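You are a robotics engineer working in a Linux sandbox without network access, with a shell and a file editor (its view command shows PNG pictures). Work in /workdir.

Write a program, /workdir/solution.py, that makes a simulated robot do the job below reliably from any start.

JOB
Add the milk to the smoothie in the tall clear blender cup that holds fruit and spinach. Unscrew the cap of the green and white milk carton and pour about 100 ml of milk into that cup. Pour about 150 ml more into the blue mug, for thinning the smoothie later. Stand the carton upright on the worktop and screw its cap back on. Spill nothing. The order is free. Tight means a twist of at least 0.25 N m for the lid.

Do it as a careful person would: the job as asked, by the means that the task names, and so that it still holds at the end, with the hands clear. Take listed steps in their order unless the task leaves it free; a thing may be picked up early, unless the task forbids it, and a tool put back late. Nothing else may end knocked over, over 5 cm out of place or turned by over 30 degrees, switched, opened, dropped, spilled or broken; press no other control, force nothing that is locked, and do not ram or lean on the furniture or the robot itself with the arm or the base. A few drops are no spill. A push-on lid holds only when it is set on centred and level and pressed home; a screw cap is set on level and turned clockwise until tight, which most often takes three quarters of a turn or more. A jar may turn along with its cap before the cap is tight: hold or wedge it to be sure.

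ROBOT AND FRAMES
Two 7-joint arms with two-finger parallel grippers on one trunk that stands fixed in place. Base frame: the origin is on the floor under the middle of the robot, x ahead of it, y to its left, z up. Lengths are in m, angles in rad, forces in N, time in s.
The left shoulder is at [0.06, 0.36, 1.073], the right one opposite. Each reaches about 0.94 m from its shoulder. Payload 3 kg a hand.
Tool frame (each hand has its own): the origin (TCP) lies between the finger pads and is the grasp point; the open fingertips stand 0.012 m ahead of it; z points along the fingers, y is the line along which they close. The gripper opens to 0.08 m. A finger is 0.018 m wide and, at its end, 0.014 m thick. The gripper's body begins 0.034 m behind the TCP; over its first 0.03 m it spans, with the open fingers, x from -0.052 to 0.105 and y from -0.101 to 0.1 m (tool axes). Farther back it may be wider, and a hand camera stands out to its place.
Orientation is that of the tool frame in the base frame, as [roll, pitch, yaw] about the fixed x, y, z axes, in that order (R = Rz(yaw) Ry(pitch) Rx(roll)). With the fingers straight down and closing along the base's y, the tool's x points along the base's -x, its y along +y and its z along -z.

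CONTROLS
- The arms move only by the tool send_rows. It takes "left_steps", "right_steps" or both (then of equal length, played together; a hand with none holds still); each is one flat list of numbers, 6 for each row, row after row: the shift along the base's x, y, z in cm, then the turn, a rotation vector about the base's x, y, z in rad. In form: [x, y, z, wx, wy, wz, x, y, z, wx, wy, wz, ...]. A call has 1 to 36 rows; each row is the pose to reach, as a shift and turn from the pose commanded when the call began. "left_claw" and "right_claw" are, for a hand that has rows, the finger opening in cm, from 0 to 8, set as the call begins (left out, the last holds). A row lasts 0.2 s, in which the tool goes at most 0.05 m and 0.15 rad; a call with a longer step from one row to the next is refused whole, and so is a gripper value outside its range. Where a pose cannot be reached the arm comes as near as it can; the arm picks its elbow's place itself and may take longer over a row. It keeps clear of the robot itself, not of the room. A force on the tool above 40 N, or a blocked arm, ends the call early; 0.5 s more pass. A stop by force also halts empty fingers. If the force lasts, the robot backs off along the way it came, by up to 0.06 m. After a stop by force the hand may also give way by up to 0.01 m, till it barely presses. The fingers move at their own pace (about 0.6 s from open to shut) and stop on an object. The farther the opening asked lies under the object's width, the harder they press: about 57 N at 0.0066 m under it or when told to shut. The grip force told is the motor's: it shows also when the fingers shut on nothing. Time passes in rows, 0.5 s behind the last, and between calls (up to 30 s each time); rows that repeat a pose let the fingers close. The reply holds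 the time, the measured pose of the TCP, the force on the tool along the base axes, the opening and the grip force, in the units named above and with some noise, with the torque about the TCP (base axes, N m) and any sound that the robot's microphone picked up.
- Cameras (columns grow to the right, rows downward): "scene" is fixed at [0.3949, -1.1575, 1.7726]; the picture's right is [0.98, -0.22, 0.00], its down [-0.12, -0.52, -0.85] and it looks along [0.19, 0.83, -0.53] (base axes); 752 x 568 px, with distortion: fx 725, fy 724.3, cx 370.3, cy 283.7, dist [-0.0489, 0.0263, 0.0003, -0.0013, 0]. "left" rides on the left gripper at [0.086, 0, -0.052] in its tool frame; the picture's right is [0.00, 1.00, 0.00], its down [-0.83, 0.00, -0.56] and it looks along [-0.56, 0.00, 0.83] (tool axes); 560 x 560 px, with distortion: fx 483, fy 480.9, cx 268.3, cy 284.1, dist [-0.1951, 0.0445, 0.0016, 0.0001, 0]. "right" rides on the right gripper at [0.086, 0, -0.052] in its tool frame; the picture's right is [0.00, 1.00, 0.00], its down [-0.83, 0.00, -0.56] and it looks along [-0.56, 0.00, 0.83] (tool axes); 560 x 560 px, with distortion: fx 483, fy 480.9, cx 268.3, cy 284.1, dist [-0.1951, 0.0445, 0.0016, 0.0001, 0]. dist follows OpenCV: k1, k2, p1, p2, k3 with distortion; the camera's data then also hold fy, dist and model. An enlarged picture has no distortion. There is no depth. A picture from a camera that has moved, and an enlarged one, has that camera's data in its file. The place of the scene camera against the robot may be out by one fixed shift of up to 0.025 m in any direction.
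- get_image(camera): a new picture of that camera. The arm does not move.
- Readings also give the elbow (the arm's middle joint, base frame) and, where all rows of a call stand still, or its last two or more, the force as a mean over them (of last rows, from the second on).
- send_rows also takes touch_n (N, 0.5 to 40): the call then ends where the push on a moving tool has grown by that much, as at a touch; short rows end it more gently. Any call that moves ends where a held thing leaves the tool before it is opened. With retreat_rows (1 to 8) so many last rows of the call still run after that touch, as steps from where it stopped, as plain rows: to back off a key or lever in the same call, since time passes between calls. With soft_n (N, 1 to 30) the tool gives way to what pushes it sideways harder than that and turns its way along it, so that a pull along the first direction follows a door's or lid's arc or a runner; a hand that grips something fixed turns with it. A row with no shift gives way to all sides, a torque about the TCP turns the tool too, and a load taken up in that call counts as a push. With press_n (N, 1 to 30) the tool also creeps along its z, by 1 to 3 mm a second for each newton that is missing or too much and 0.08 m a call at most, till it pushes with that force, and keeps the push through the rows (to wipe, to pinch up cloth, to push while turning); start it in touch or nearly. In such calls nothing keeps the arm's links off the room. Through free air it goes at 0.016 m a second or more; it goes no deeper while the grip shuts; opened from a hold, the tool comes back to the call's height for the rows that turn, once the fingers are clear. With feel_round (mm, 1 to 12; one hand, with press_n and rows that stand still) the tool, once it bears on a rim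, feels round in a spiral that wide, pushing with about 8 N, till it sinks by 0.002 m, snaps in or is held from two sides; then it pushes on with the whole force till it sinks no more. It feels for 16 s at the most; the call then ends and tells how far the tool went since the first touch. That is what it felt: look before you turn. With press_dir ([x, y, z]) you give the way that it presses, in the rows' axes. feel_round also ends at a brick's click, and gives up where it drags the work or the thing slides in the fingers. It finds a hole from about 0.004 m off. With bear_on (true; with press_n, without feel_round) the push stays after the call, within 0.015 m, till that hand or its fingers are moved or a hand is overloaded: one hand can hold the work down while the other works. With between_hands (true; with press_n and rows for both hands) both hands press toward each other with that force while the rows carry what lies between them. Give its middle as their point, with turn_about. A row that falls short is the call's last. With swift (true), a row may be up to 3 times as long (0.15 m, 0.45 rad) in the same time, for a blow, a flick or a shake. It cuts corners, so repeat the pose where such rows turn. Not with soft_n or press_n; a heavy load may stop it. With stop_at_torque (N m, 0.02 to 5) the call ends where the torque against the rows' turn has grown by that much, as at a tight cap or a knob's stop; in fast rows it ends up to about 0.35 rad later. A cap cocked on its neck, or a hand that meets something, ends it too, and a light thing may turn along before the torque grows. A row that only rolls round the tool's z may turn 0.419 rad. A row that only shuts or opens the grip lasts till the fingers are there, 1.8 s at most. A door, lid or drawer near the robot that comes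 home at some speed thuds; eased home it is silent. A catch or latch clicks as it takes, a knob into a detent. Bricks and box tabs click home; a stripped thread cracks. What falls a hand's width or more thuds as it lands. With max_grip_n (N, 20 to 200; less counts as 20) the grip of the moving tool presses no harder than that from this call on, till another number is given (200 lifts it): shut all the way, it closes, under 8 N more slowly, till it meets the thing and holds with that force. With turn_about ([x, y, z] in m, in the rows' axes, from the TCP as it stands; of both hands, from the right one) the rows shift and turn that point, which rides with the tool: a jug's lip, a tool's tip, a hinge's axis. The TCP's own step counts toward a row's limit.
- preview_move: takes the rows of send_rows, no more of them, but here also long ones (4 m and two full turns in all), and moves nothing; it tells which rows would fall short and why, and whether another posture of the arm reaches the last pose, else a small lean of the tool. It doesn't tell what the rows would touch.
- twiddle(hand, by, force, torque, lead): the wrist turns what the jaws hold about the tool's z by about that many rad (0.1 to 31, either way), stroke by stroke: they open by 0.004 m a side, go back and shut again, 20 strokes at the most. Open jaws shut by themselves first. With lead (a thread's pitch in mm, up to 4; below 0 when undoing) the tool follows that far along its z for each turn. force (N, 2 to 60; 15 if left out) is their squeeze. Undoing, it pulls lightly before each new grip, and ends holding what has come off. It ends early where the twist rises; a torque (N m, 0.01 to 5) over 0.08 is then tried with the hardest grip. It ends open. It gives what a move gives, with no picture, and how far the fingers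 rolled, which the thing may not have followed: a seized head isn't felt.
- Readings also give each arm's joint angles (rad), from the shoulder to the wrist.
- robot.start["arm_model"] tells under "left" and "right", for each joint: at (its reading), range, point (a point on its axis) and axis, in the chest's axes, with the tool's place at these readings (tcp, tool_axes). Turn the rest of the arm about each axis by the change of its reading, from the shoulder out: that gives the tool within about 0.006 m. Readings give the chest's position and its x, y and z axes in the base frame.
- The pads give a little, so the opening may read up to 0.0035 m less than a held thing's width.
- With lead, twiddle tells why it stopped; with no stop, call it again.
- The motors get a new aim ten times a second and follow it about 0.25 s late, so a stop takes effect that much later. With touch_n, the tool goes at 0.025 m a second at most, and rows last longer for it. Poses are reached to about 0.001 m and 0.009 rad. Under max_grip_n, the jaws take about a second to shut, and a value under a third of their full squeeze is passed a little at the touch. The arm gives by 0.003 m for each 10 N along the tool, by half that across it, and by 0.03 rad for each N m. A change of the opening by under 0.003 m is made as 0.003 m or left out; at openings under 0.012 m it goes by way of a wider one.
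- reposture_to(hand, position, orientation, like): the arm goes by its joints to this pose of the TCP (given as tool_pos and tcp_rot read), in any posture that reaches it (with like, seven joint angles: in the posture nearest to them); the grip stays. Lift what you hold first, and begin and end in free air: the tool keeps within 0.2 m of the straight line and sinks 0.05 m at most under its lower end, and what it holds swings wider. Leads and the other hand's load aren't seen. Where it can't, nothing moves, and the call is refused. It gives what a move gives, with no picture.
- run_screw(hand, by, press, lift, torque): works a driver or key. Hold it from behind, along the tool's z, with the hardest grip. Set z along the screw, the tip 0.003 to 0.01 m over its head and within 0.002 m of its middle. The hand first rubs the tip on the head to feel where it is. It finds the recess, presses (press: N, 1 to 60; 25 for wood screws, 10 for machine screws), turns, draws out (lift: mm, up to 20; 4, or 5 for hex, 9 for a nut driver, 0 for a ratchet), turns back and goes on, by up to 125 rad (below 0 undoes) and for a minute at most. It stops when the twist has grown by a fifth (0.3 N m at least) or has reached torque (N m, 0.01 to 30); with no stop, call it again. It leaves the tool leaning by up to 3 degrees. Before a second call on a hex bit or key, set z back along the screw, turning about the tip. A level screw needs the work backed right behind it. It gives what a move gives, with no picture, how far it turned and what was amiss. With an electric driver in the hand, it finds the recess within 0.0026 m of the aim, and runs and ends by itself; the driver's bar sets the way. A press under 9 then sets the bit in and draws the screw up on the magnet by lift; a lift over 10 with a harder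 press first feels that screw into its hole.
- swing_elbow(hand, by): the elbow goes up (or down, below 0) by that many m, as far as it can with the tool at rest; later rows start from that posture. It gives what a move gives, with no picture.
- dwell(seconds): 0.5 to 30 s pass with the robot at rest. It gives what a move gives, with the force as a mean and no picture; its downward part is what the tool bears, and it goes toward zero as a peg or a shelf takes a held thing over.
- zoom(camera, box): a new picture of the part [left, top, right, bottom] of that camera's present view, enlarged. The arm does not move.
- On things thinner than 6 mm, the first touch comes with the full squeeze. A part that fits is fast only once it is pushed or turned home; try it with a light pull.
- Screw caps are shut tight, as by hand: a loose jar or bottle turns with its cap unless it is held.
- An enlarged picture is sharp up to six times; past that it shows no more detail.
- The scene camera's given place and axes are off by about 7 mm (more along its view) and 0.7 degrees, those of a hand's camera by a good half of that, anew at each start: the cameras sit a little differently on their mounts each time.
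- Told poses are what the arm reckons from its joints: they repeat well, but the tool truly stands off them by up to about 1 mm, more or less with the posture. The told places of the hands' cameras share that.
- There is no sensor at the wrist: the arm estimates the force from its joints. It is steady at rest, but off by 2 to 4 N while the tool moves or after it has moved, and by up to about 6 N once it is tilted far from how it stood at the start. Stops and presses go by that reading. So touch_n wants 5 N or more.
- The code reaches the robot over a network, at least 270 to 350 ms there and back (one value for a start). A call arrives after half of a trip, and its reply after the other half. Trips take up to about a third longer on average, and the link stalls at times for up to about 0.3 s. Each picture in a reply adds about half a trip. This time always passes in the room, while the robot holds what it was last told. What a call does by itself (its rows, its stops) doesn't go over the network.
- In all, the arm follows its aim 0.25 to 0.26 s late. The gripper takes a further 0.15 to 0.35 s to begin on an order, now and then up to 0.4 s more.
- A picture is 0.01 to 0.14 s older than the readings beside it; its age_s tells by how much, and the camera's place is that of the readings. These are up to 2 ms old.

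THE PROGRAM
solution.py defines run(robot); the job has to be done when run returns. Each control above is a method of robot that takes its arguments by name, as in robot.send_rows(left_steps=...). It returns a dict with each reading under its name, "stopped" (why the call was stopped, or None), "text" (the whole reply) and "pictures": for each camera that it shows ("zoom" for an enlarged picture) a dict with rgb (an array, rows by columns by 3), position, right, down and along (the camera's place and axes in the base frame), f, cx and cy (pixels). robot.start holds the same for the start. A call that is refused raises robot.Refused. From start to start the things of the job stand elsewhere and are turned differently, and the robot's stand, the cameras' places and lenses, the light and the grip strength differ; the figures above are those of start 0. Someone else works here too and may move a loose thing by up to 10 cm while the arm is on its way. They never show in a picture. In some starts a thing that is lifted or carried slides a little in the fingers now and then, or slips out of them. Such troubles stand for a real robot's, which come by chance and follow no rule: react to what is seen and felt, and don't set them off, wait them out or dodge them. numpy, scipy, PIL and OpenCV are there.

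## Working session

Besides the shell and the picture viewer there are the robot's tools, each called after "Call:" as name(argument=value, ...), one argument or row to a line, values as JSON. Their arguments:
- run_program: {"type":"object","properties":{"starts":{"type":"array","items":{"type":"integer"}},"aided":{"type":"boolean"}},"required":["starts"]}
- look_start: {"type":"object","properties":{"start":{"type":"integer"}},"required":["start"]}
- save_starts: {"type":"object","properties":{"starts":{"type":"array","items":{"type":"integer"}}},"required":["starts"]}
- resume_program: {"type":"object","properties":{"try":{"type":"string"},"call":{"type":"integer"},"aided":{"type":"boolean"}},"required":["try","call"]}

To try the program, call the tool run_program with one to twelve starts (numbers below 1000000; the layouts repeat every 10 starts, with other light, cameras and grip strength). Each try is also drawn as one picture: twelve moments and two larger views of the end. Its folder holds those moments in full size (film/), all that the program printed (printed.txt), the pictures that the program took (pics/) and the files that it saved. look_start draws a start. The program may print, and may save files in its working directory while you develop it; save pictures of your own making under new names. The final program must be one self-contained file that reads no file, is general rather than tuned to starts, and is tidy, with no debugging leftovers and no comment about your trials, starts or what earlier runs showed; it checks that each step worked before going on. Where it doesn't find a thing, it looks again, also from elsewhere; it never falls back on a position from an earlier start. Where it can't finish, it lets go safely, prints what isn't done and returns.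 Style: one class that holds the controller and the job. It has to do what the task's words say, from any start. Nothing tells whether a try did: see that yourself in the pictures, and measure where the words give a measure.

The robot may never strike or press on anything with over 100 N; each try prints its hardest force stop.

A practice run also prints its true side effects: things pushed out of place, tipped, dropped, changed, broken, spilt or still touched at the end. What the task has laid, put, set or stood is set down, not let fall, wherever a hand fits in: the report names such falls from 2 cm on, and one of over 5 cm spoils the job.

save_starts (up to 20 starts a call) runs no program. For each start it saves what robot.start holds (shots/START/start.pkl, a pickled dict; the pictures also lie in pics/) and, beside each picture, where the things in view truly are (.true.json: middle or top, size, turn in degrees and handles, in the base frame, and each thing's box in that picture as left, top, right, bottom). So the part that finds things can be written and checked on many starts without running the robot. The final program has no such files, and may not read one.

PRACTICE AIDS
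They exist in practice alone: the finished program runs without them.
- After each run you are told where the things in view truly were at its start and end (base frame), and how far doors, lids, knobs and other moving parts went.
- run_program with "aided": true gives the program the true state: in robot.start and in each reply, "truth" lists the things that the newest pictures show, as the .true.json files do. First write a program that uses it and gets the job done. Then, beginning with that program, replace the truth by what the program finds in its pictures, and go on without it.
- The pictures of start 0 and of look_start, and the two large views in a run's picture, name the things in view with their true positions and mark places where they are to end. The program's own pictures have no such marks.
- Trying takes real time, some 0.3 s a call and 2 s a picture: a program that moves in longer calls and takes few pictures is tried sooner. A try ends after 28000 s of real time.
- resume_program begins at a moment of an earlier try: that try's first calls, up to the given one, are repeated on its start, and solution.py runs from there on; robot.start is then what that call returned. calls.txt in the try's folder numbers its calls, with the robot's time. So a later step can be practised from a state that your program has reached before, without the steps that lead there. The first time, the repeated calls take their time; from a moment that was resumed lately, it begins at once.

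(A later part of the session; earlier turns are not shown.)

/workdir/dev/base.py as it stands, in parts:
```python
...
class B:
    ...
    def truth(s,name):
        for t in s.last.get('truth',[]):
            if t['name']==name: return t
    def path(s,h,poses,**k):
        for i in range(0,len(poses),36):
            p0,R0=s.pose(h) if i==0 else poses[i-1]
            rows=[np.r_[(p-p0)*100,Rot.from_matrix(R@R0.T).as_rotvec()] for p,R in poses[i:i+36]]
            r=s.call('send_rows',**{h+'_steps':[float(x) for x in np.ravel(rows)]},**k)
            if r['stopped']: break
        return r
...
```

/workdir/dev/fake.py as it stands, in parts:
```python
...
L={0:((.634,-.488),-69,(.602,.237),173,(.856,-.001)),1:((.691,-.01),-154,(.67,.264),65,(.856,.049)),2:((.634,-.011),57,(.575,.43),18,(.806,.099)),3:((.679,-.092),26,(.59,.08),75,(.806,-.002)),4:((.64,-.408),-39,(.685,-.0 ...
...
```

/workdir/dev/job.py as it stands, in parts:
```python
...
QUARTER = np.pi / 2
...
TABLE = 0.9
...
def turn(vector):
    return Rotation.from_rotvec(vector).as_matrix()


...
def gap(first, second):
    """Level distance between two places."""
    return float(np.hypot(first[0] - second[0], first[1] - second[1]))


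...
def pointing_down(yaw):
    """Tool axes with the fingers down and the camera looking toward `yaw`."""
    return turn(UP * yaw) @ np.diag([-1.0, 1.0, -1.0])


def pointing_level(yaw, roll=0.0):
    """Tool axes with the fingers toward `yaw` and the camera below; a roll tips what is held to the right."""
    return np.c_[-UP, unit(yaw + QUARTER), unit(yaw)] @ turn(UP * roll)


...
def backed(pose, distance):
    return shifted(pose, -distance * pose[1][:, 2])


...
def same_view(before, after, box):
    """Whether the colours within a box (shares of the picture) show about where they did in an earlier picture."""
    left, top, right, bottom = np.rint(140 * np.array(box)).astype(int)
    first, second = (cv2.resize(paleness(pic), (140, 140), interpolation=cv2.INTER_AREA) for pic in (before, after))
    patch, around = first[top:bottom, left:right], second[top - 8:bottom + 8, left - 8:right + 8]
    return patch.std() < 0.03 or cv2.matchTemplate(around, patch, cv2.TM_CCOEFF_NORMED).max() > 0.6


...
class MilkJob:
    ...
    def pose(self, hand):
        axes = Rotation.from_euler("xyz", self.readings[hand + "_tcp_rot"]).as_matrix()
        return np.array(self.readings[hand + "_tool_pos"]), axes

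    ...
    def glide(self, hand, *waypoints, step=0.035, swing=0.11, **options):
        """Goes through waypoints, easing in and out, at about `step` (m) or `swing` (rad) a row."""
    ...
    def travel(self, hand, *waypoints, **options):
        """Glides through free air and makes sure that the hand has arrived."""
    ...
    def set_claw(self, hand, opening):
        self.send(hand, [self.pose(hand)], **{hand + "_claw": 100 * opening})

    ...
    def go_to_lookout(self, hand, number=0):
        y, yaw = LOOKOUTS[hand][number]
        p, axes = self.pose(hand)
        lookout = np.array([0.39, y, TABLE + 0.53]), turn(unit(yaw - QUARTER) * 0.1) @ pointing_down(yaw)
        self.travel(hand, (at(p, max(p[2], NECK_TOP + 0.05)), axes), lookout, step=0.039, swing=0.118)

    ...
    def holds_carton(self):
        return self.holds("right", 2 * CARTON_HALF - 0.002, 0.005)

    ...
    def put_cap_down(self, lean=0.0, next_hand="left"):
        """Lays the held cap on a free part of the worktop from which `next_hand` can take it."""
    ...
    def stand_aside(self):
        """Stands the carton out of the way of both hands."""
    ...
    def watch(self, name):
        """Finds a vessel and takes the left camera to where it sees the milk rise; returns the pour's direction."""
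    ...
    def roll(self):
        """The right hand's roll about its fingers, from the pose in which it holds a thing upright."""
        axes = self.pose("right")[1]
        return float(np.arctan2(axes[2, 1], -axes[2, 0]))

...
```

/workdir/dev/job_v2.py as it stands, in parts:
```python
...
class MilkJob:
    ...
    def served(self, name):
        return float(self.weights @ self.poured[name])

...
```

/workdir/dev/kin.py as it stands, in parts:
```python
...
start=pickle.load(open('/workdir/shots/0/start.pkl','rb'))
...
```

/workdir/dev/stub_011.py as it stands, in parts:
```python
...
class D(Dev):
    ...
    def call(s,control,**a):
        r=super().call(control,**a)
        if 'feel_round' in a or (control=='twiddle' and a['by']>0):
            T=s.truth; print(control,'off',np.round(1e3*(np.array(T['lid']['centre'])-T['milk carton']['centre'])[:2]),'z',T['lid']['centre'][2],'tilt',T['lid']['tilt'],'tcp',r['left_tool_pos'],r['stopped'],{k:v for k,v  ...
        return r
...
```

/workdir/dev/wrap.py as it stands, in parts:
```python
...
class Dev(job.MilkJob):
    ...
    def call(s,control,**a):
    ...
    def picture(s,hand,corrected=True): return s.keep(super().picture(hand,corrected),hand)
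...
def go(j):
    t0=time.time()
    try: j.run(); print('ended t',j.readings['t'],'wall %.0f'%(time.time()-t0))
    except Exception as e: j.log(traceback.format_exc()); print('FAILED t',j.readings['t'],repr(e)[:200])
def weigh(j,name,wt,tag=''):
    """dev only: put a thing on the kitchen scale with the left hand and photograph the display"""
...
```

Call:
run_program(
  starts=[100,101,102,103,104,105,106,107,108,109],
)

```text
start 100: the program ran to its end; ended at 342 s after 163 calls; force stops 0; side effects: none; picture: runs/012_start100/film.png
truly, at the start (base frame, m): milk carton middle [0.634, -0.488, 1.016], turned -69.0 degrees; tall blender cup middle [0.856, -0.001, 0.969], turned -75.0 degrees; mug middle [0.602, 0.237, 0.947], turned 173.0 degrees; worktop top [0.86, -0.14, 0.9], turned -90.0 degrees; lid middle [0.634, -0.488, 1.131], turned -69.0 degrees
truly, at the end (base frame, m): milk carton middle [0.571, 0.002, 1.016], turned 1.0 degrees; tall blender cup middle [0.856, -0.001, 0.969], turned -75.0 degrees; mug middle [0.602, 0.237, 0.947], turned 173.0 degrees; worktop top [0.86, -0.14, 0.9], turned -90.0 degrees; lid middle [0.571, 0.002, 1.131], turned 89.0 degrees
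truly, parts that move: pulse key slides from 0 (shut) to 4 (open) mm: -0 at the start, -0 to -0 on the way, -0 at the end; honey lid turns from 0 (shut) to 165 (open) degrees: 123.2 at the start, 123.2 to 123.2 on the way, 123.2 at the end; speed dial turns from 0 (shut) to 110 (open) degrees: 0 at the start, 0 to 0 on the way, 0 at the end; safety collar slides from 0 (shut) to 2 (open) mm: -0 at the start, -0 to -0 on the way, -0 at the end; kitchen scale tare button slides from 0 (shut) to 2 (open) mm: -0 at the start, -0 to -0 on the way, -0 at the end; top drawer slides from 0 (shut) to 615 (open) mm: 0 at the start, 0 to 0 on the way, 0 at the end
Done: about 101 ml of 100 ml of milk went into the cup.
Done: about 151 ml of 150 ml of milk went into the mug.
The carton is closed.

start 101: the program ran to its end; ended at 311 s after 147 calls; force stops 0; side effects: none; picture: runs/012_start101/film.png
truly, at the start (base frame, m): milk carton middle [0.691, -0.01, 1.016], turned -154.0 degrees; tall blender cup middle [0.856, 0.049, 0.969], turned -75.0 degrees; mug middle [0.67, 0.264, 0.947], turned 65.0 degrees; worktop top [0.86, -0.09, 0.9], turned -90.0 degrees; lid middle [0.691, -0.01, 1.131], turned -154.0 degrees
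truly, at the end (base frame, m): milk carton middle [0.566, -0.001, 1.016], turned -180.0 degrees; tall blender cup middle [0.856, 0.049, 0.969], turned -75.0 degrees; mug middle [0.67, 0.264, 0.947], turned 65.0 degrees; worktop top [0.86, -0.09, 0.9], turned -90.0 degrees; lid middle [0.566, -0.001, 1.131], turned -91.0 degrees
truly, parts that move: pulse key slides from 0 (shut) to 4 (open) mm: -0 at the start, -0 to -0 on the way, -0 at the end; kitchen scale tare button slides from 0 (shut) to 2 (open) mm: -0 at the start, -0 to -0 on the way, -0 at the end
Done: about 100 ml of 100 ml of milk went into the cup.
Done: about 150 ml of 150 ml of milk went into the mug.
The carton is closed.

start 102: the program ran to its end; ended at 338 s after 159 calls; force stops 0; side effects: none; picture: runs/012_start102/film.png
truly, at the start (base frame, m): milk carton middle [0.634, -0.011, 1.016], turned 57.0 degrees; tall blender cup middle [0.806, 0.099, 0.969], turned -75.0 degrees; mug middle [0.575, 0.43, 0.947], turned 18.0 degrees; worktop top [0.81, -0.04, 0.9], turned -90.0 degrees; lid middle [0.634, -0.011, 1.131], turned 57.0 degrees; spinach leaf middle [0.804, 0.128, 0.999], turned 20.0 degrees; spinach leaf middle [0.794, 0.104, 1.0], turned -81.0 degrees; spinach leaf middle [0.806, 0.124, 1.0], turned 31.0 degrees
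truly, at the end (base frame, m): milk carton middle [0.576, -0.008, 1.016], turned 1.0 degrees; tall blender cup middle [0.806, 0.099, 0.969], turned -75.0 degrees; mug middle [0.575, 0.43, 0.947], turned 18.0 degrees; worktop top [0.81, -0.04, 0.9], turned -90.0 degrees; lid middle [0.576, -0.008, 1.131], turned 90.0 degrees
truly, parts that move: pulse key slides from 0 (shut) to 4 (open) mm: -0 at the start, -0 to -0 on the way, -0 at the end; speed dial turns from 0 (shut) to 110 (open) degrees: 0 at the start, 0 to 0 on the way, 0 at the end; honey lid turns from 0 (shut) to 165 (open) degrees: 123.2 at the start, 123.2 to 123.2 on the way, 123.2 at the end; kitchen scale tare button slides from 0 (shut) to 2 (open) mm: -0 at the start, -0 to -0 on the way, -0 at the end
Done: about 100 ml of 100 ml of milk went into the cup.
Done: about 150 ml of 150 ml of milk went into the mug.
The carton is closed.

start 103: the program ran to its end; ended at 310 s after 140 calls; force stops 0; side effects: none; picture: runs/012_start103/film.png
truly, at the start (base frame, m): milk carton middle [0.679, -0.092, 1.016], turned 26.0 degrees; tall blender cup middle [0.806, -0.002, 0.969], turned -75.0 degrees; mug middle [0.59, 0.08, 0.947], turned 75.0 degrees; worktop top [0.81, -0.14, 0.9], turned -90.0 degrees; lid middle [0.679, -0.092, 1.131], turned 26.0 degrees
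truly, at the end (base frame, m): milk carton middle [0.535, -0.07, 1.016], turned 0.0 degrees; tall blender cup middle [0.806, -0.002, 0.969], turned -75.0 degrees; mug middle [0.59, 0.08, 0.947], turned 75.0 degrees; worktop top [0.81, -0.14, 0.9], turned -90.0 degrees; lid middle [0.535, -0.07, 1.131], turned 89.0 degrees
Done: about 102 ml of 100 ml of milk went into the cup.
Done: about 149 ml of 150 ml of milk went into the mug.
The carton is closed.

start 104: the program ran to its end; ended at 322 s after 150 calls; force stops 0; side effects: none; picture: runs/012_start104/film.png
truly, at the start (base frame, m): milk carton middle [0.64, -0.408, 1.016], turned -39.0 degrees; tall blender cup middle [0.906, 0.049, 0.969], turned -75.0 degrees; mug middle [0.685, -0.02, 0.947], turned 5.0 degrees; worktop top [0.91, -0.09, 0.9], turned -90.0 degrees; lid middle [0.64, -0.408, 1.131], turned -39.0 degrees
truly, at the end (base frame, m): milk carton middle [0.576, -0.106, 1.016], turned 1.0 degrees; tall blender cup middle [0.906, 0.049, 0.969], turned -74.0 degrees; mug middle [0.685, -0.02, 0.947], turned 6.0 degrees; worktop top [0.91, -0.09, 0.9], turned -90.0 degrees; lid middle [0.576, -0.106, 1.131], turned 90.0 degrees
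truly, parts that move: honey lid turns from 0 (shut) to 165 (open) degrees: 123.2 at the start, 123.2 to 123.2 on the way, 123.2 at the end; pulse key slides from 0 (shut) to 4 (open) mm: -0 at the start, -0 to -0 on the way, -0 at the end; speed dial turns from 0 (shut) to 110 (open) degrees: 0 at the start, 0 to 0 on the way, 0 at the end; safety collar slides from 0 (shut) to 2 (open) mm: -0 at the start, -0 to -0 on the way, -0 at the end; kitchen scale tare button slides from 0 (shut) to 2 (open) mm: -0 at the start, -0 to -0 on the way, -0 at the end
Done: about 101 ml of 100 ml of milk went into the cup.
Done: about 150 ml of 150 ml of milk went into the mug.
The carton is closed.

start 105: the program ran to its end; ended at 308 s after 154 calls; force stops 0; side effects: none; picture: runs/012_start105/film.png
truly, at the start (base frame, m): milk carton middle [0.56, -0.295, 1.016], turned -170.0 degrees; tall blender cup middle [0.856, 0.049, 0.969], turned -75.0 degrees; mug middle [0.566, 0.334, 0.947], turned 157.0 degrees; worktop top [0.86, -0.09, 0.9], turned -90.0 degrees; lid middle [0.56, -0.295, 1.131], turned -170.0 degrees
truly, at the end (base frame, m): milk carton middle [0.564, 0.0, 1.016], turned 180.0 degrees; tall blender cup middle [0.856, 0.049, 0.969], turned -75.0 degrees; mug middle [0.566, 0.334, 0.947], turned 157.0 degrees; worktop top [0.86, -0.09, 0.9], turned -90.0 degrees; lid middle [0.564, 0.0, 1.131], turned -91.0 degrees
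truly, parts that move: kitchen scale tare button slides from 0 (shut) to 2 (open) mm: -0 at the start, -0 to -0 on the way, -0 at the end
Done: about 99 ml of 100 ml of milk went into the cup.
Done: about 151 ml of 150 ml of milk went into the mug.
The carton is closed.

start 106: the program ran to its end; ended at 332 s after 159 calls; force stops 0; side effects: none; picture: runs/012_start106/film.png
truly, at the start (base frame, m): milk carton middle [0.522, -0.236, 1.016], turned -101.0 degrees; tall blender cup middle [0.856, 0.098, 0.969], turned -75.0 degrees; mug middle [0.611, 0.283, 0.947], turned 27.0 degrees; worktop top [0.86, -0.04, 0.9], turned -90.0 degrees; lid middle [0.522, -0.236, 1.131], turned -101.0 degrees; spinach leaf middle [0.809, -0.32, 0.931], turned -75.0 degrees; spinach leaf middle [0.859, 0.095, 1.008], turned 46.0 degrees; spinach leaf middle [0.819, -0.3, 0.927], turned -127.0 degrees; spinach leaf middle [0.809, -0.314, 0.918], turned -97.0 degrees; spinach bowl middle [0.835, -0.32, 0.934], turned -90.0 degrees
truly, at the end (base frame, m): milk carton middle [0.563, -0.004, 1.016], turned -2.0 degrees; tall blender cup middle [0.856, 0.098, 0.969], turned -75.0 degrees; mug middle [0.611, 0.283, 0.947], turned 27.0 degrees; worktop top [0.86, -0.04, 0.9], turned -90.0 degrees; lid middle [0.563, -0.004, 1.131], turned 88.0 degrees
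truly, parts that move: honey lid turns from 0 (shut) to 165 (open) degrees: 123.2 at the start, 123.2 to 123.2 on the way, 123.2 at the end; pulse key slides from 0 (shut) to 4 (open) mm: -0 at the start, -0 to -0 on the way, -0 at the end; speed dial turns from 0 (shut) to 110 (open) degrees: 0 at the start, 0 to 0 on the way, 0 at the end; safety collar slides from 0 (shut) to 2 (open) mm: -0 at the start, -0 to -0 on the way, -0 at the end; kitchen scale tare button slides from 0 (shut) to 2 (open) mm: -0 at the start, -0 to -0 on the way, -0 at the end; mixing rotor turns from 0 (shut) to 360 (open) degrees: -0 at the start, -0 to -0 on the way, -0 at the end
Done: about 99 ml of 100 ml of milk went into the cup.
Done: about 150 ml of 150 ml of milk went into the mug.
The carton is closed.

start 107: the program ran to its end; ended at 313 s after 154 calls; force stops 0; side effects: none; picture: runs/012_start107/film.png
truly, at the start (base frame, m): milk carton middle [0.73, -0.347, 1.016], turned 21.0 degrees; tall blender cup middle [0.906, -0.001, 0.969], turned -75.0 degrees; mug middle [0.63, 0.272, 0.947], turned -59.0 degrees; worktop top [0.91, -0.14, 0.9], turned -90.0 degrees; lid middle [0.73, -0.347, 1.131], turned 21.0 degrees
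truly, at the end (base frame, m): milk carton middle [0.6, 0.0, 1.016], turned 0.0 degrees; tall blender cup middle [0.906, -0.001, 0.969], turned -75.0 degrees; mug middle [0.63, 0.272, 0.947], turned -59.0 degrees; worktop top [0.91, -0.14, 0.9], turned -90.0 degrees; lid middle [0.6, 0.0, 1.131], turned 89.0 degrees
truly, parts that move: speed dial turns from 0 (shut) to 110 (open) degrees: 0 at the start, 0 to 0 on the way, 0 at the end; pulse key slides from 0 (shut) to 4 (open) mm: -0 at the start, -0 to -0 on the way, -0 at the end; honey lid turns from 0 (shut) to 165 (open) degrees: 123.2 at the start, 123.2 to 123.2 on the way, 123.2 at the end; safety collar slides from 0 (shut) to 2 (open) mm: -0 at the start, -0 to -0 on the way, -0 at the end; kitchen scale tare button slides from 0 (shut) to 2 (open) mm: -0 at the start, -0 to -0 on the way, -0 at the end; top drawer slides from 0 (shut) to 615 (open) mm: 0 at the start, 0 to 0 on the way, 0 at the end
Done: about 100 ml of 100 ml of milk went into the cup.
Done: about 150 ml of 150 ml of milk went into the mug.
The carton is closed.

start 108: the program ran to its end; ended at 311 s after 146 calls; force stops 0; side effects: none; picture: runs/012_start108/film.png
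truly, at the start (base frame, m): milk carton middle [0.739, -0.186, 1.016], turned 37.0 degrees; tall blender cup middle [0.856, 0.049, 0.969], turned -75.0 degrees; mug middle [0.539, 0.308, 0.947], turned -58.0 degrees; worktop top [0.86, -0.09, 0.9], turned -90.0 degrees; lid middle [0.739, -0.186, 1.131], turned 37.0 degrees; spinach leaf middle [0.859, 0.045, 1.008], turned 46.0 degrees; spinach leaf middle [0.856, 0.074, 1.0], turned 31.0 degrees; spinach leaf middle [0.855, 0.066, 0.995], turned 1.0 degrees
truly, at the end (base frame, m): milk carton middle [0.57, 0.0, 1.016], turned 1.0 degrees; tall blender cup middle [0.856, 0.049, 0.969], turned -75.0 degrees; mug middle [0.539, 0.308, 0.947], turned -58.0 degrees; worktop top [0.86, -0.09, 0.9], turned -90.0 degrees; lid middle [0.57, 0.0, 1.131], turned 89.0 degrees
truly, parts that move: speed dial turns from 0 (shut) to 110 (open) degrees: 0 at the start, 0 to 0 on the way, 0 at the end; pulse key slides from 0 (shut) to 4 (open) mm: -0 at the start, -0 to -0 on the way, -0 at the end; honey lid turns from 0 (shut) to 165 (open) degrees: 123.2 at the start, 123.2 to 123.2 on the way, 123.2 at the end; drive coupling turns from 0 (shut) to 360 (open) degrees: -0 at the start, -0 to -0 on the way, -0 at the end; safety collar slides from 0 (shut) to 2 (open) mm: -0 at the start, -0 to -0 on the way, -0 at the end; kitchen scale tare button slides from 0 (shut) to 2 (open) mm: -0 at the start, -0 to -0 on the way, -0 at the end
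Done: about 101 ml of 100 ml of milk went into the cup.
Done: about 151 ml of 150 ml of milk went into the mug.
The carton is closed.

start 109: the program ran to its end; ended at 406 s after 213 calls; force stops 0; side effects: none; picture: runs/012_start109/film.png
truly, at the start (base frame, m): milk carton middle [0.635, -0.213, 1.016], turned 84.0 degrees; tall blender cup middle [0.856, 0.048, 0.969], turned -75.0 degrees; mug middle [0.627, 0.307, 0.947], turned 65.0 degrees; worktop top [0.86, -0.09, 0.9], turned -90.0 degrees; lid middle [0.635, -0.213, 1.131], turned 84.0 degrees; spinach leaf middle [0.809, -0.37, 0.931], turned -75.0 degrees; spinach leaf middle [0.819, -0.35, 0.927], turned -127.0 degrees; spinach leaf middle [0.809, -0.364, 0.918], turned -97.0 degrees; spinach leaf middle [0.813, -0.39, 0.922], turned -39.0 degrees; spinach bowl middle [0.835, -0.37, 0.934], turned -90.0 degrees; spinach leaf middle [0.836, -0.348, 0.922], turned 178.0 degrees; spinach leaf middle [0.831, -0.398, 0.928], turned 30.0 degrees; spinach leaf middle [0.853, -0.345, 0.93], turned 160.0 degrees; spinach leaf middle [0.849, -0.384, 0.935], turned 79.0 degrees
truly, at the end (base frame, m): milk carton middle [0.572, -0.01, 1.016], turned -179.0 degrees; tall blender cup middle [0.856, 0.048, 0.969], turned -75.0 degrees; mug middle [0.627, 0.307, 0.947], turned 65.0 degrees; worktop top [0.86, -0.09, 0.9], turned -90.0 degrees; lid middle [0.572, -0.01, 1.131], turned -92.0 degrees
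truly, parts that move: pulse key slides from 0 (shut) to 4 (open) mm: -0 at the start, -0 to -0 on the way, -0 at the end
Done: about 101 ml of 100 ml of milk went into the cup.
Done: about 151 ml of 150 ml of milk went into the mug.
The carton is closed.
```

View /workdir/runs/012_start109/film.png

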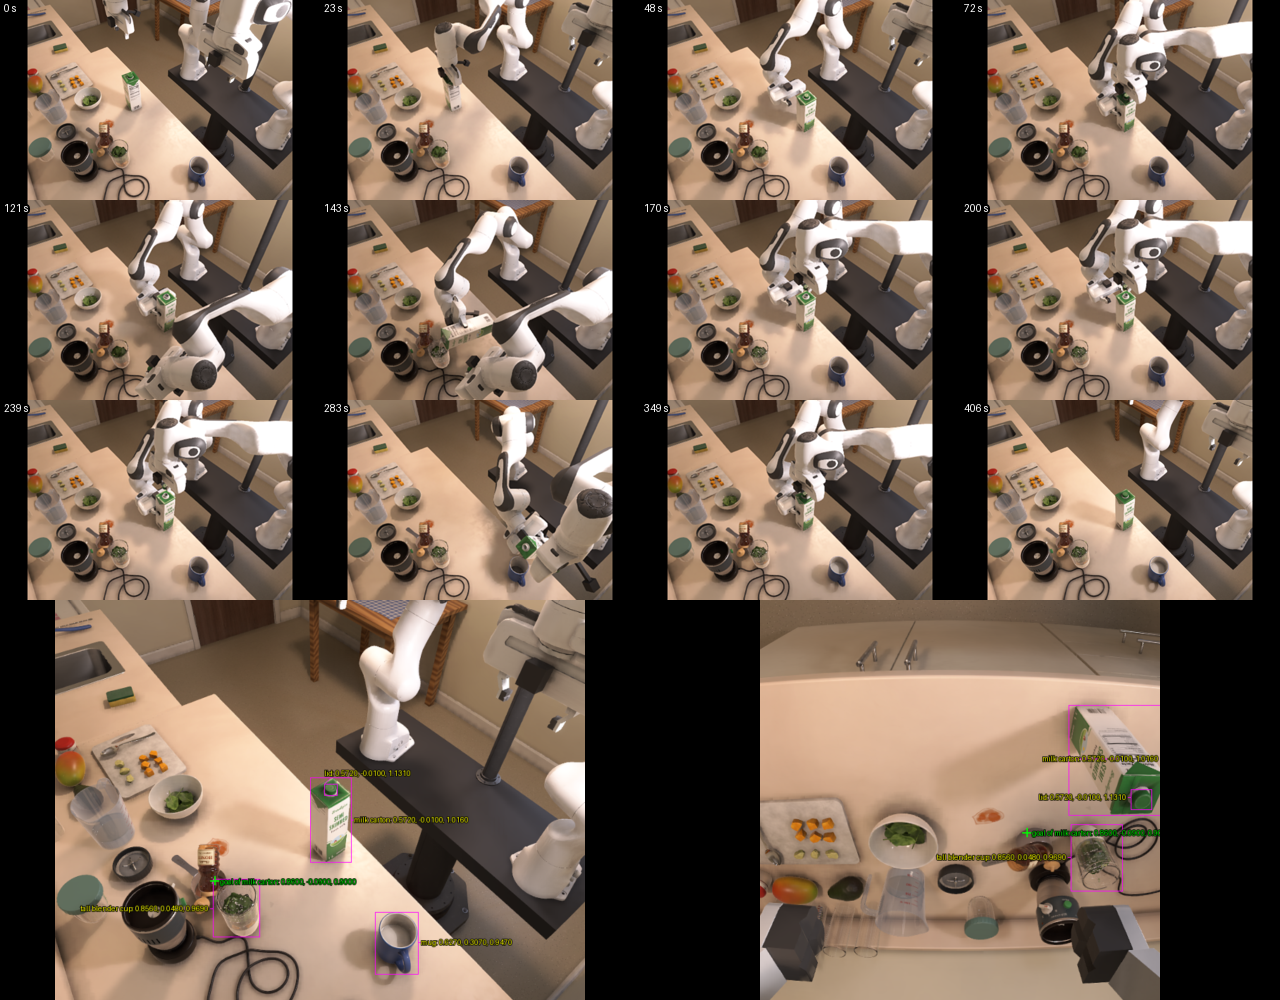

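```bash
cd /workdir; ls runs/012_start109 runs/012_start109/pics | head -150 | tr '\n' ' '; echo; cut -c1-150 runs/012_start109/calls.txt | head -20; cat dev/fake.py | head -40; cat dev/sh2.py
```

```text
runs/012_start109: calls.txt film film.png pics printed.txt solution.py  runs/012_start109/pics: 000_left.json 000_left.png 000_right.json 000_right.png 000_scene.json 000_scene.png 002_left.json 002_left.png 006_right.json 006_right.png 008_right.json 008_right.png 011_right.json 011_right.png 013_right.json 013_right.png 015_right.json 015_right.png 019_right.json 019_right.png 020_left.json 020_left.png 022_right.json 022_right.png 025_right.json 025_right.png 034_left.json 034_left.png 037_left.json 037_left.png 039_left.json 039_left.png 041_left.json 041_left.png 045_right.json 045_right.png 046_left.json 046_left.png 055_left.json 055_left.png 057_left.json 057_left.png 058_zoom.json 058_zoom.png 060_left.json 060_left.png 061_zoom.json 061_zoom.png 064_left.json 064_left.png 066_right.json 066_right.png 069_right.json 069_right.png 070_left.json 070_left.png 071_left.json 071_left.png 072_zoom.json 072_zoom.png 075_zoom.json 075_zoom.png 077_zoom.json 077_zoom.png 079_zoom.json 079_zoom.png 081_zoom.json 081_zoom.png 083_zoom.json 083_zoom.png 086_zoom.json 086_zoom.png 088_zoom.json 088_zoom.png 090_zoom.json 090_zoom.png 092_zoom.json 092_zoom.png 095_right.json 095_right.png 097_right.json 097_right.png 101_left.json 101_left.png 106_left.json 106_left.png 108_left.json 108_left.png 112_right.json 112_right.png 113_left.json 113_left.png 115_left.json 115_left.png 116_zoom.json 116_zoom.png 118_right.json 118_right.png 122_left.json 122_left.png 127_left.json 127_left.png 129_left.json 129_left.png 132_right.json 132_right.png 133_left.json 133_left.png 136_left.json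 136_left.png 137_zoom.json 137_zoom.png 139_right.json 139_right.png 142_left.json 142_left.png 147_left.json 147_left.png 149_left.json 149_left.png 152_right.json 152_right.png 153_left.json 153_left.png 156_left.json 156_left.png 157_zoom.json 157_zoom.png 159_right.json 159_right.png 163_left.json 163_left.png 167_left.json 167_left.png 169_left.json 169_left.png 173_right.json 173_right.png 174_left.json 174_left.png 176_left.json 
1 1.7 s send_rows
2 2.0 s get_image
3 3.3 s send_rows
4 5.7 s send_rows
5 6.0 s get_image
6 10.3 s send_rows
7 10.6 s get_image
8 15.1 s send_rows
9 15.4 s get_image
10 17.1 s send_rows
11 17.4 s get_image
12 18.8 s send_rows
13 19.1 s get_image
14 23.0 s send_rows
15 24.9 s send_rows
16 25.2 s get_image
17 25.7 s get_image
18 27.6 s send_rows
19 27.9 s get_image
20 33.7 s send_rows
# kinematic stand-in: checks rows, reach, and planning for all layouts (no pictures)
import numpy as np,pickle,time,job
from job import *
from kin import Arm
np.set_printoptions(precision=3,suppress=True,linewidth=200)
L={0:((.634,-.488),-69,(.602,.237),173,(.856,-.001)),1:((.691,-.01),-154,(.67,.264),65,(.856,.049)),2:((.634,-.011),57,(.575,.43),18,(.806,.099)),3:((.679,-.092),26,(.59,.08),75,(.806,-.002)),4:((.64,-.408),-39,(.685,-.02),5,(.906,.049)),5:((.56,-.295),-170,(.566,.334),157,(.856,.048)),6:((.522,-.236),-101,(.611,.283),27,(.856,.099)),7:((.73,-.347),21,(.63,.272),-59,(.906,-.001)),8:((.739,-.186),37,(.539,.308),-58,(.856,.049)),9:((.635,-.213),84,(.627,.307),65,(.856,.048))}
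class R: start=pickle.load(open('/workdir/shots/0/start.pkl','rb'))
def setup(l,dm=(0,0),dc=(0,0)):
    c,cy,m,h,k=L[l]; j=MilkJob(R); j.handle=np.radians(h); j.place=dict(carton=np.array(c),mug=np.array(m)-0.019*unit(j.handle)[:2]+dm,cup=np.array(k)+dc); j.edge=k[0]-0.351
    return j
def plan(j):
    t0=time.process_time(); j.choose_spot(np.radians([90,70,50])); out='spot %s %d'%(j.spot,np.degrees(j.spot_yaw))
    j.place['carton']=j.spot; j.carton_yaw=j.spot_yaw; p,a=j.side_pose(j.spot,j.spot_yaw); j.pose=lambda h:(p,a); j.note_grip()
    for n in('cup','mug'):
        yaw,v=j.choose_pour(n); way,tl,po=j.pour_path(n,yaw); lip=[placed(x,j.lip)[2]-RIM[n] for x in po]
        d=v[0]-at(j.place[n],0); sw=np.concatenate([placed(x,j.load) for x in way+po]); pts=placed(v,j.hand_points)
        out+=' | %s yaw %d az %d sR %.3f sL %.3f room %.3f ymax %.2f lip %s lift %.3f'%(n,np.degrees(yaw),np.degrees(np.arctan2(d[1],d[0])),max(j.stretch('right',x) for x in way+po),j.stretch('left',v),cKDTree(sw).query(pts)[0].min(),pts[:,1].max(),np.round(1e3*np.array(lip)[[0,5,8,11,14]]),way[0][0][2]-SIDE_GRIP)
    return out+' %.1fs'%(time.process_time()-t0)
if __name__=='__main__':
    for l in L: print(l,plan(setup(l)))
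import sys,re
d='../runs/'+sys.argv[1]; a,b=int(sys.argv[2]),int(sys.argv[3]); n=0
for l in open(d+'/log.txt'):
    m=re.match(r'(\d+) t ([\d.]+) \(\d+\) (\S*) (\w+) (\w+) (.*)\|(.*)',l)
    if m:
        n=int(m[1])
        if not a<=n<=b or m[4] in('get_image','zoom'): continue
        r=m[6]; g=re.match(r'(\[.*?\]) (\[.*?\]) F(\[.*?\]) T(\[.*?\]) w(\S+) g(\S+) q(\[.*?\])(.*)',r)
        ex=re.sub(r'"\w+ joints allow.*?\]','',g[8]); ex=re.sub(r"[{}']|out of reach, approached as far as the arm can|\(1 is at the shoulder\)|; the commanded pose is now the measured one","",ex).strip(' ,')[:130]
        f=lambda s,k:'['+','.join('%.*f'%(k,float(x)) for x in s[1:-1].split(','))+']'
        tr=' '.join(re.findall(r'(?:milk|lid)\[.*?\] y\S+ t\S+',m[7])).replace(', ',',')
        print(n,m[3].replace('/travel','').split('/',1)[-1][:24],m[5][0],f(g[1],3),'F'+f(g[3],0),'w%.0f'%(1e3*float(g[5])),'q'+f(g[7],1) if 'q' in sys.argv[4:] else '',ex,tr if 't' in sys.argv[4:] else '')
    elif a<=n<=b and '##' in l and 'n' in sys.argv[4:]: print('    ',l.strip().split(' {')[0][:80],re.findall(r"'carton': \[.*?\]",l))
```

```bash
cd /workdir/dev; cat > t60.py <<'E'
import cv2,glob,sys,numpy as np,job
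d='../runs/012_start109/pics/'
fs=sorted(glob.glob(d+'*_right.png')); fs=[f for f in fs if int(f.split('/')[-1][:3])>=45]
ims=[]
for f in fs:
    im=cv2.imread(f); im=cv2.resize(im,(280,280)); cv2.putText(im,f.split('/')[-1][:3],(5,20),0,0.7,(0,0,255),2); ims.append(im)
while len(ims)%5: ims.append(ims[0]*0)
cv2.imwrite('/tmp/a.png',np.vstack([np.hstack(ims[i:i+5]) for i in range(0,len(ims),5)]))
E
python3 t60.py; sed -n 95,185p ../runs/012_start109/calls.txt | tr '\n' ';' | sed 's/send_rows/S/g; s/get_image/I/g'
```

```text
95 185.1 s S;96 185.4 s I;97 185.9 s zoom;98 188.5 s S;99 188.8 s I;100 190.7 s S;101 195.3 s S;102 195.6 s I;103 197.3 s S;104 199.7 s S;105 200.7 s S;106 201.0 s I;107 202.8 s S;108 203.1 s I;109 207.0 s S;110 208.9 s S;111 209.2 s I;112 209.7 s I;113 214.7 s S;114 215.0 s I;115 215.5 s zoom;116 218.1 s S;117 218.3 s I;118 220.3 s S;119 224.9 s S;120 225.2 s I;121 227.0 s S;122 229.4 s S;123 230.4 s S;124 230.7 s I;125 232.4 s S;126 232.8 s I;127 236.7 s S;128 238.6 s S;129 238.9 s I;130 239.4 s I;131 244.4 s S;132 244.8 s I;133 245.2 s zoom;134 247.9 s S;135 248.2 s I;136 250.1 s S;137 254.7 s S;138 255.0 s I;139 256.7 s S;140 259.1 s S;141 260.1 s S;142 260.4 s I;143 262.2 s S;144 262.5 s I;145 266.4 s S;146 268.3 s S;147 268.6 s I;148 269.1 s I;149 274.1 s S;150 274.4 s I;151 274.9 s zoom;152 276.7 s S;153 277.0 s I;154 281.8 s S;155 282.1 s I;156 282.6 s I;157 283.1 s zoom;158 283.6 s I;159 284.0 s zoom;160 291.0 s S;161 291.3 s zoom;162 292.5 s S;163 292.8 s zoom;164 294.0 s S;165 294.3 s zoom;166 295.6 s S;167 295.9 s zoom;168 297.1 s S;169 297.4 s zoom;170 298.6 s S;171 298.9 s zoom;172 300.0 s S;173 300.3 s zoom;174 301.5 s S;175 301.8 s zoom;176 303.0 s S;177 303.3 s zoom;178 304.5 s S;179 304.8 s zoom;180 305.9 s S;181 306.2 s zoom;182 307.4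 s S;183 307.7 s zoom;184 309.3 s S;185 309.6 s zoom;
```

View /tmp/a.png

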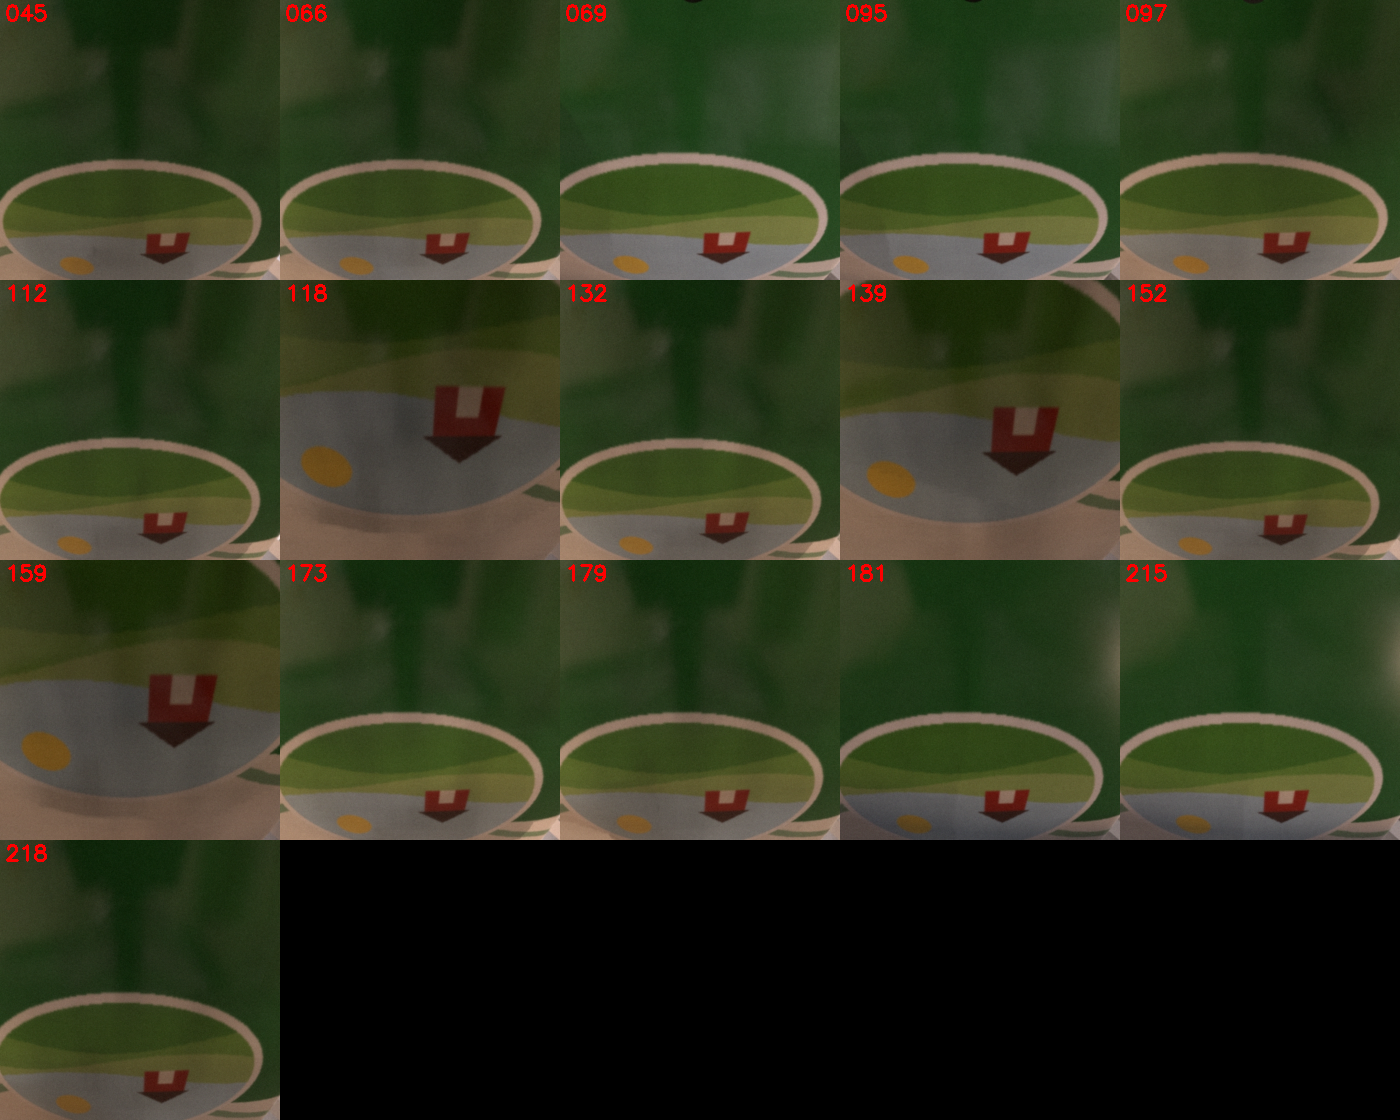

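```bash
cd /workdir/dev; ls ../runs/012_start100/film; cat > ends.py <<'E'
import cv2,glob,sys,json,numpy as np,job
from job import *
run=sys.argv[1]; rows=[]
for d in sorted(glob.glob('../runs/%s_*'%run)):
    film=cv2.imread(d+'/film.png'); a=cv2.resize(film[600:,55:585],(318,240))
    zs=sorted(glob.glob(d+'/pics/*_zoom.png'))
    # last zoom of each long run of zooms
    n=[int(z.split('/')[-1][:3]) for z in zs]; ends=[]; k=0
    for i in range(1,len(n)+1):
        if i==len(n) or n[i]-n[i-1]>3:
            if i-k>=5: ends.append(zs[i-1])
            k=i
    ims=[cv2.resize(cv2.imread(z),(240,240)) for z in (ends[0],ends[-1])]
    r=np.hstack([a]+ims); cv2.putText(r,d.split('start')[-1],(5,22),0,0.8,(0,0,255),2); rows.append(r)
if len(rows)%2: rows.append(rows[0]*0)
cv2.imwrite('/tmp/a.png',np.vstack([np.hstack(rows[i:i+2]) for i in range(0,len(rows),2)]))
E
python3 ends.py 012
```

```text
00_0s.png
01_17s.png
02_31s.png
03_52s.png
04_77s.png
05_126s.png
06_144s.png
07_177s.png
08_212s.png
09_256s.png
10_289s.png
11_342s.png
```

View /tmp/a.png

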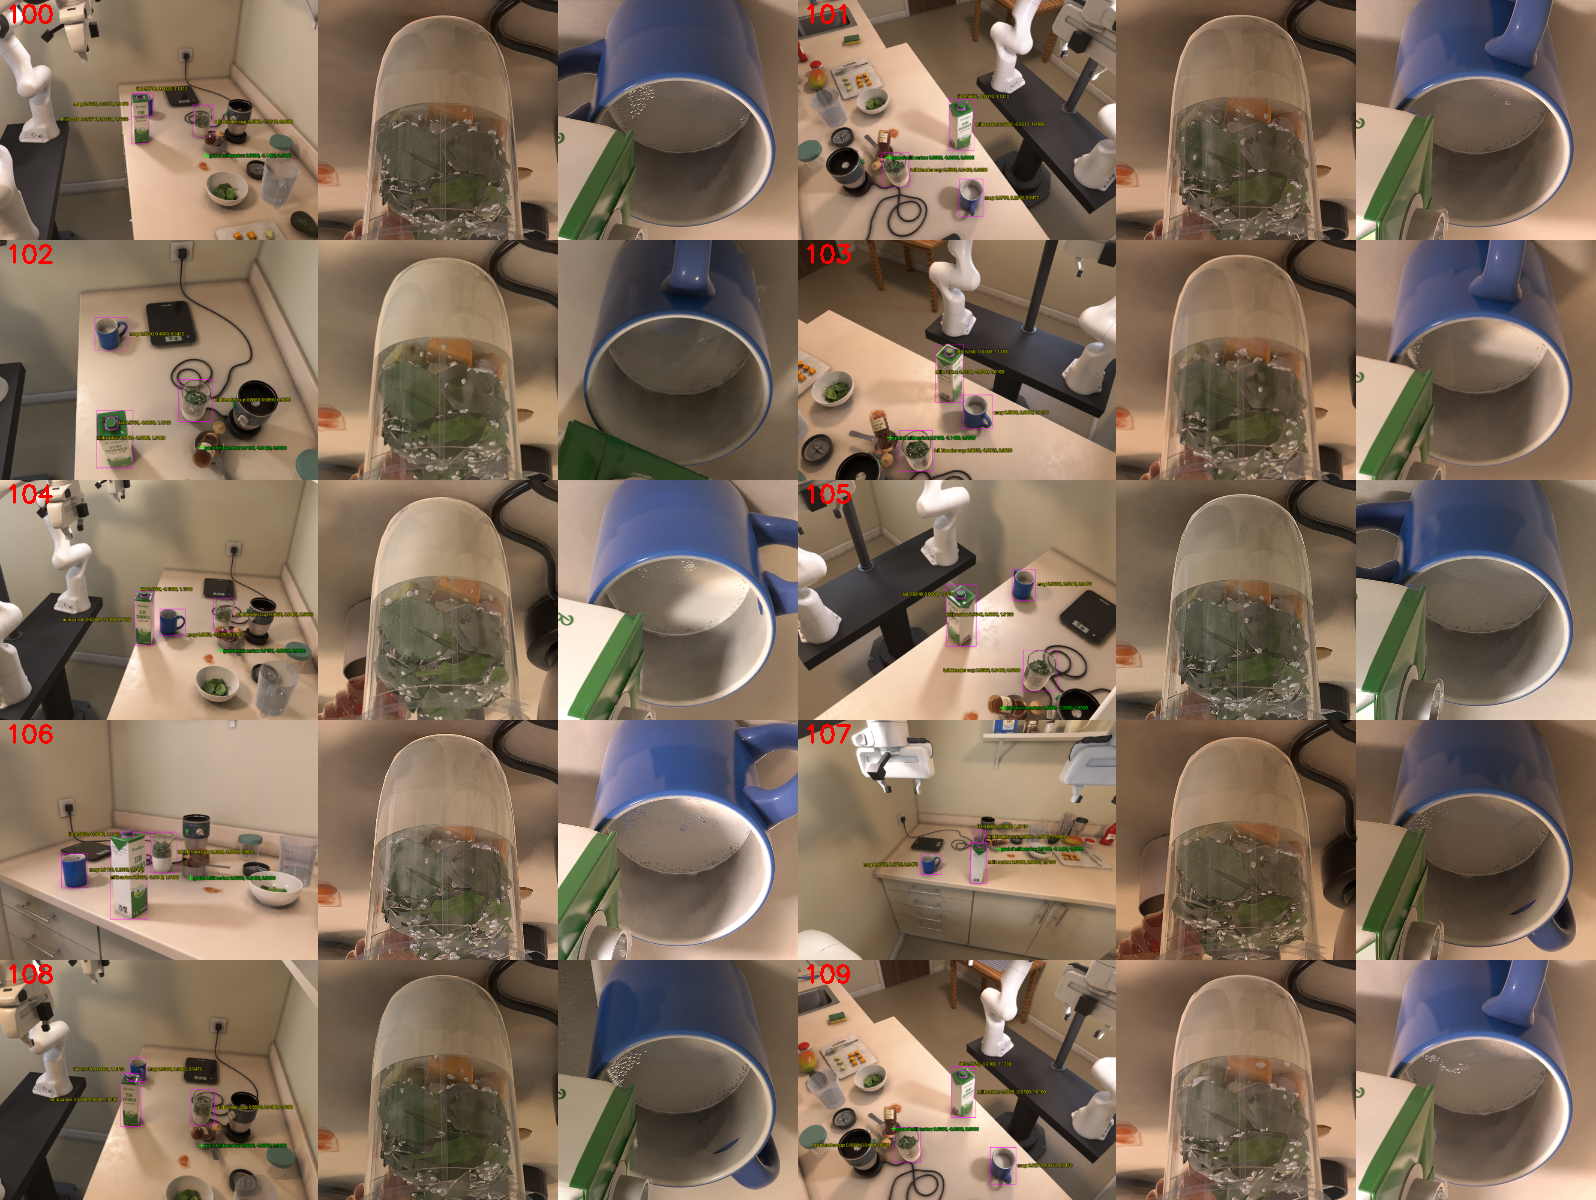

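```bash
cd /workdir; cat > solution.py <<'E'
import sys,os; sys.path.insert(0,'/workdir/dev')
from wrap import *
from fake import L
class D(Dev):
    faked=0; cut={}
    def reverse_pass(s):
        s.stand_aside()
        middle, slope = np.array([0.55, 0.0, TABLE + 0.42]), turn([0.5, 0, 0])
        R = backed((middle, slope @ pointing_level(QUARTER, QUARTER)), 0.008)
        Lp = backed((middle, slope @ pointing_level(-QUARTER)), 0.008)
        route = (middle - [0, 0.18, 0], pointing_down(QUARTER)), backed((middle, pointing_level(QUARTER)), 0.1)
        s.go_to_lookout('left'); s.travel('right',*route,backed(R,0.05),right_claw=4.5); s.travel('left',Lp)
        s.glide('right',R,step=0.005,touch_n=9); s.set_claw('right',0); s.has_cap='right'; s.set_claw('left',0.045)
        s.travel('left',backed(Lp,0.05),step=0.012); s.go_to_lookout('left'); s.travel('right',*route[::-1]); s.go_to_lookout('right')
        s.put_cap_down(0.0,'left'); s.go_to_lookout('right'); print('laid',s.truth['lid'])
    def drop(s):
        s.has_cap=None; s.set_claw('left',0.045); s.call('dwell',seconds=1); s.set_claw('left',0); s.call('get_image',camera='scene'); print('dropped from',s.readings['left_tool_pos'],'to',s.truth['lid']['centre'],s.truth['lid']['tilt'])
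    def serve(s,name):
        l=s.l
        if l in(3,4,5,6): return super().serve(name)
        if l==0 and name=='mug': s.travel('left',backed(s.pose('left'),0.02)); s.go_to_lookout('left'); s.put_cap_down(); s.place.pop('cap'); s.set_claw('left',0)
        if l==1 and name=='mug': s.watch('mug'); s.drop()
        if l==8 and name=='cup': s.watch('cup'); s.drop()
        if l==7 and name=='cup': s.drop()
        if l in(2,9) and name=='cup': s.reverse_pass(); s.place.pop('cap')
    def carry(s,*a,**k):
        r=super().carry(*a,**k)
        if s.l in(3,4) and k.get('swing')==0.06 and s.roll()>0.7 and s.faked in(0,2):
            s.faked+=1; print('faked slide'); return False
        if s.l==8 and k.get('step')==0.008 and not s.faked:
            s.faked=1; s.set_claw('right',0.075); s.set_claw('right',0); r=s.holds_carton() and same_view(s.grip_view, s.picture("right"), (0.29, 0.5, 0.71, 0.94)); print('top slide ->',r,s.readings['right_width'])
        return r
    def meter(s,name,path):
        super().meter(name,path)
        if s.faked==1: s.faked=2
    def tip(s,name,path,rolls):
        r=super().tip(name,path,rolls)
        lim={5:dict(cup=40,mug=60),6:dict(cup=65,mug=110)}.get(s.l,{}).get(name,1e9)
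        if s.served[name]>lim and name not in s.cut: s.cut=dict(s.cut,**{name:1}); print('cut',name,s.served[name]); return None
        return r
def run(robot):
    T={t['name']:t for t in robot.start['truth']}; wt=T['worktop']['top']
    j=D(robot); j.l=min(L,key=lambda k:gap(L[k][0],T['milk carton']['centre']))
    go(j)
    if j.l in(5,6) and j.closed and j.grip_pose is None:
        try:
            for n in('mug','cup'): weigh(j,n,wt)
        except Exception as e: print('weigh',repr(e)[:150])
E
cp solution.py dev/stub_013.py; python3 -c "import solution; print('ok')"
```

```text
ok
```

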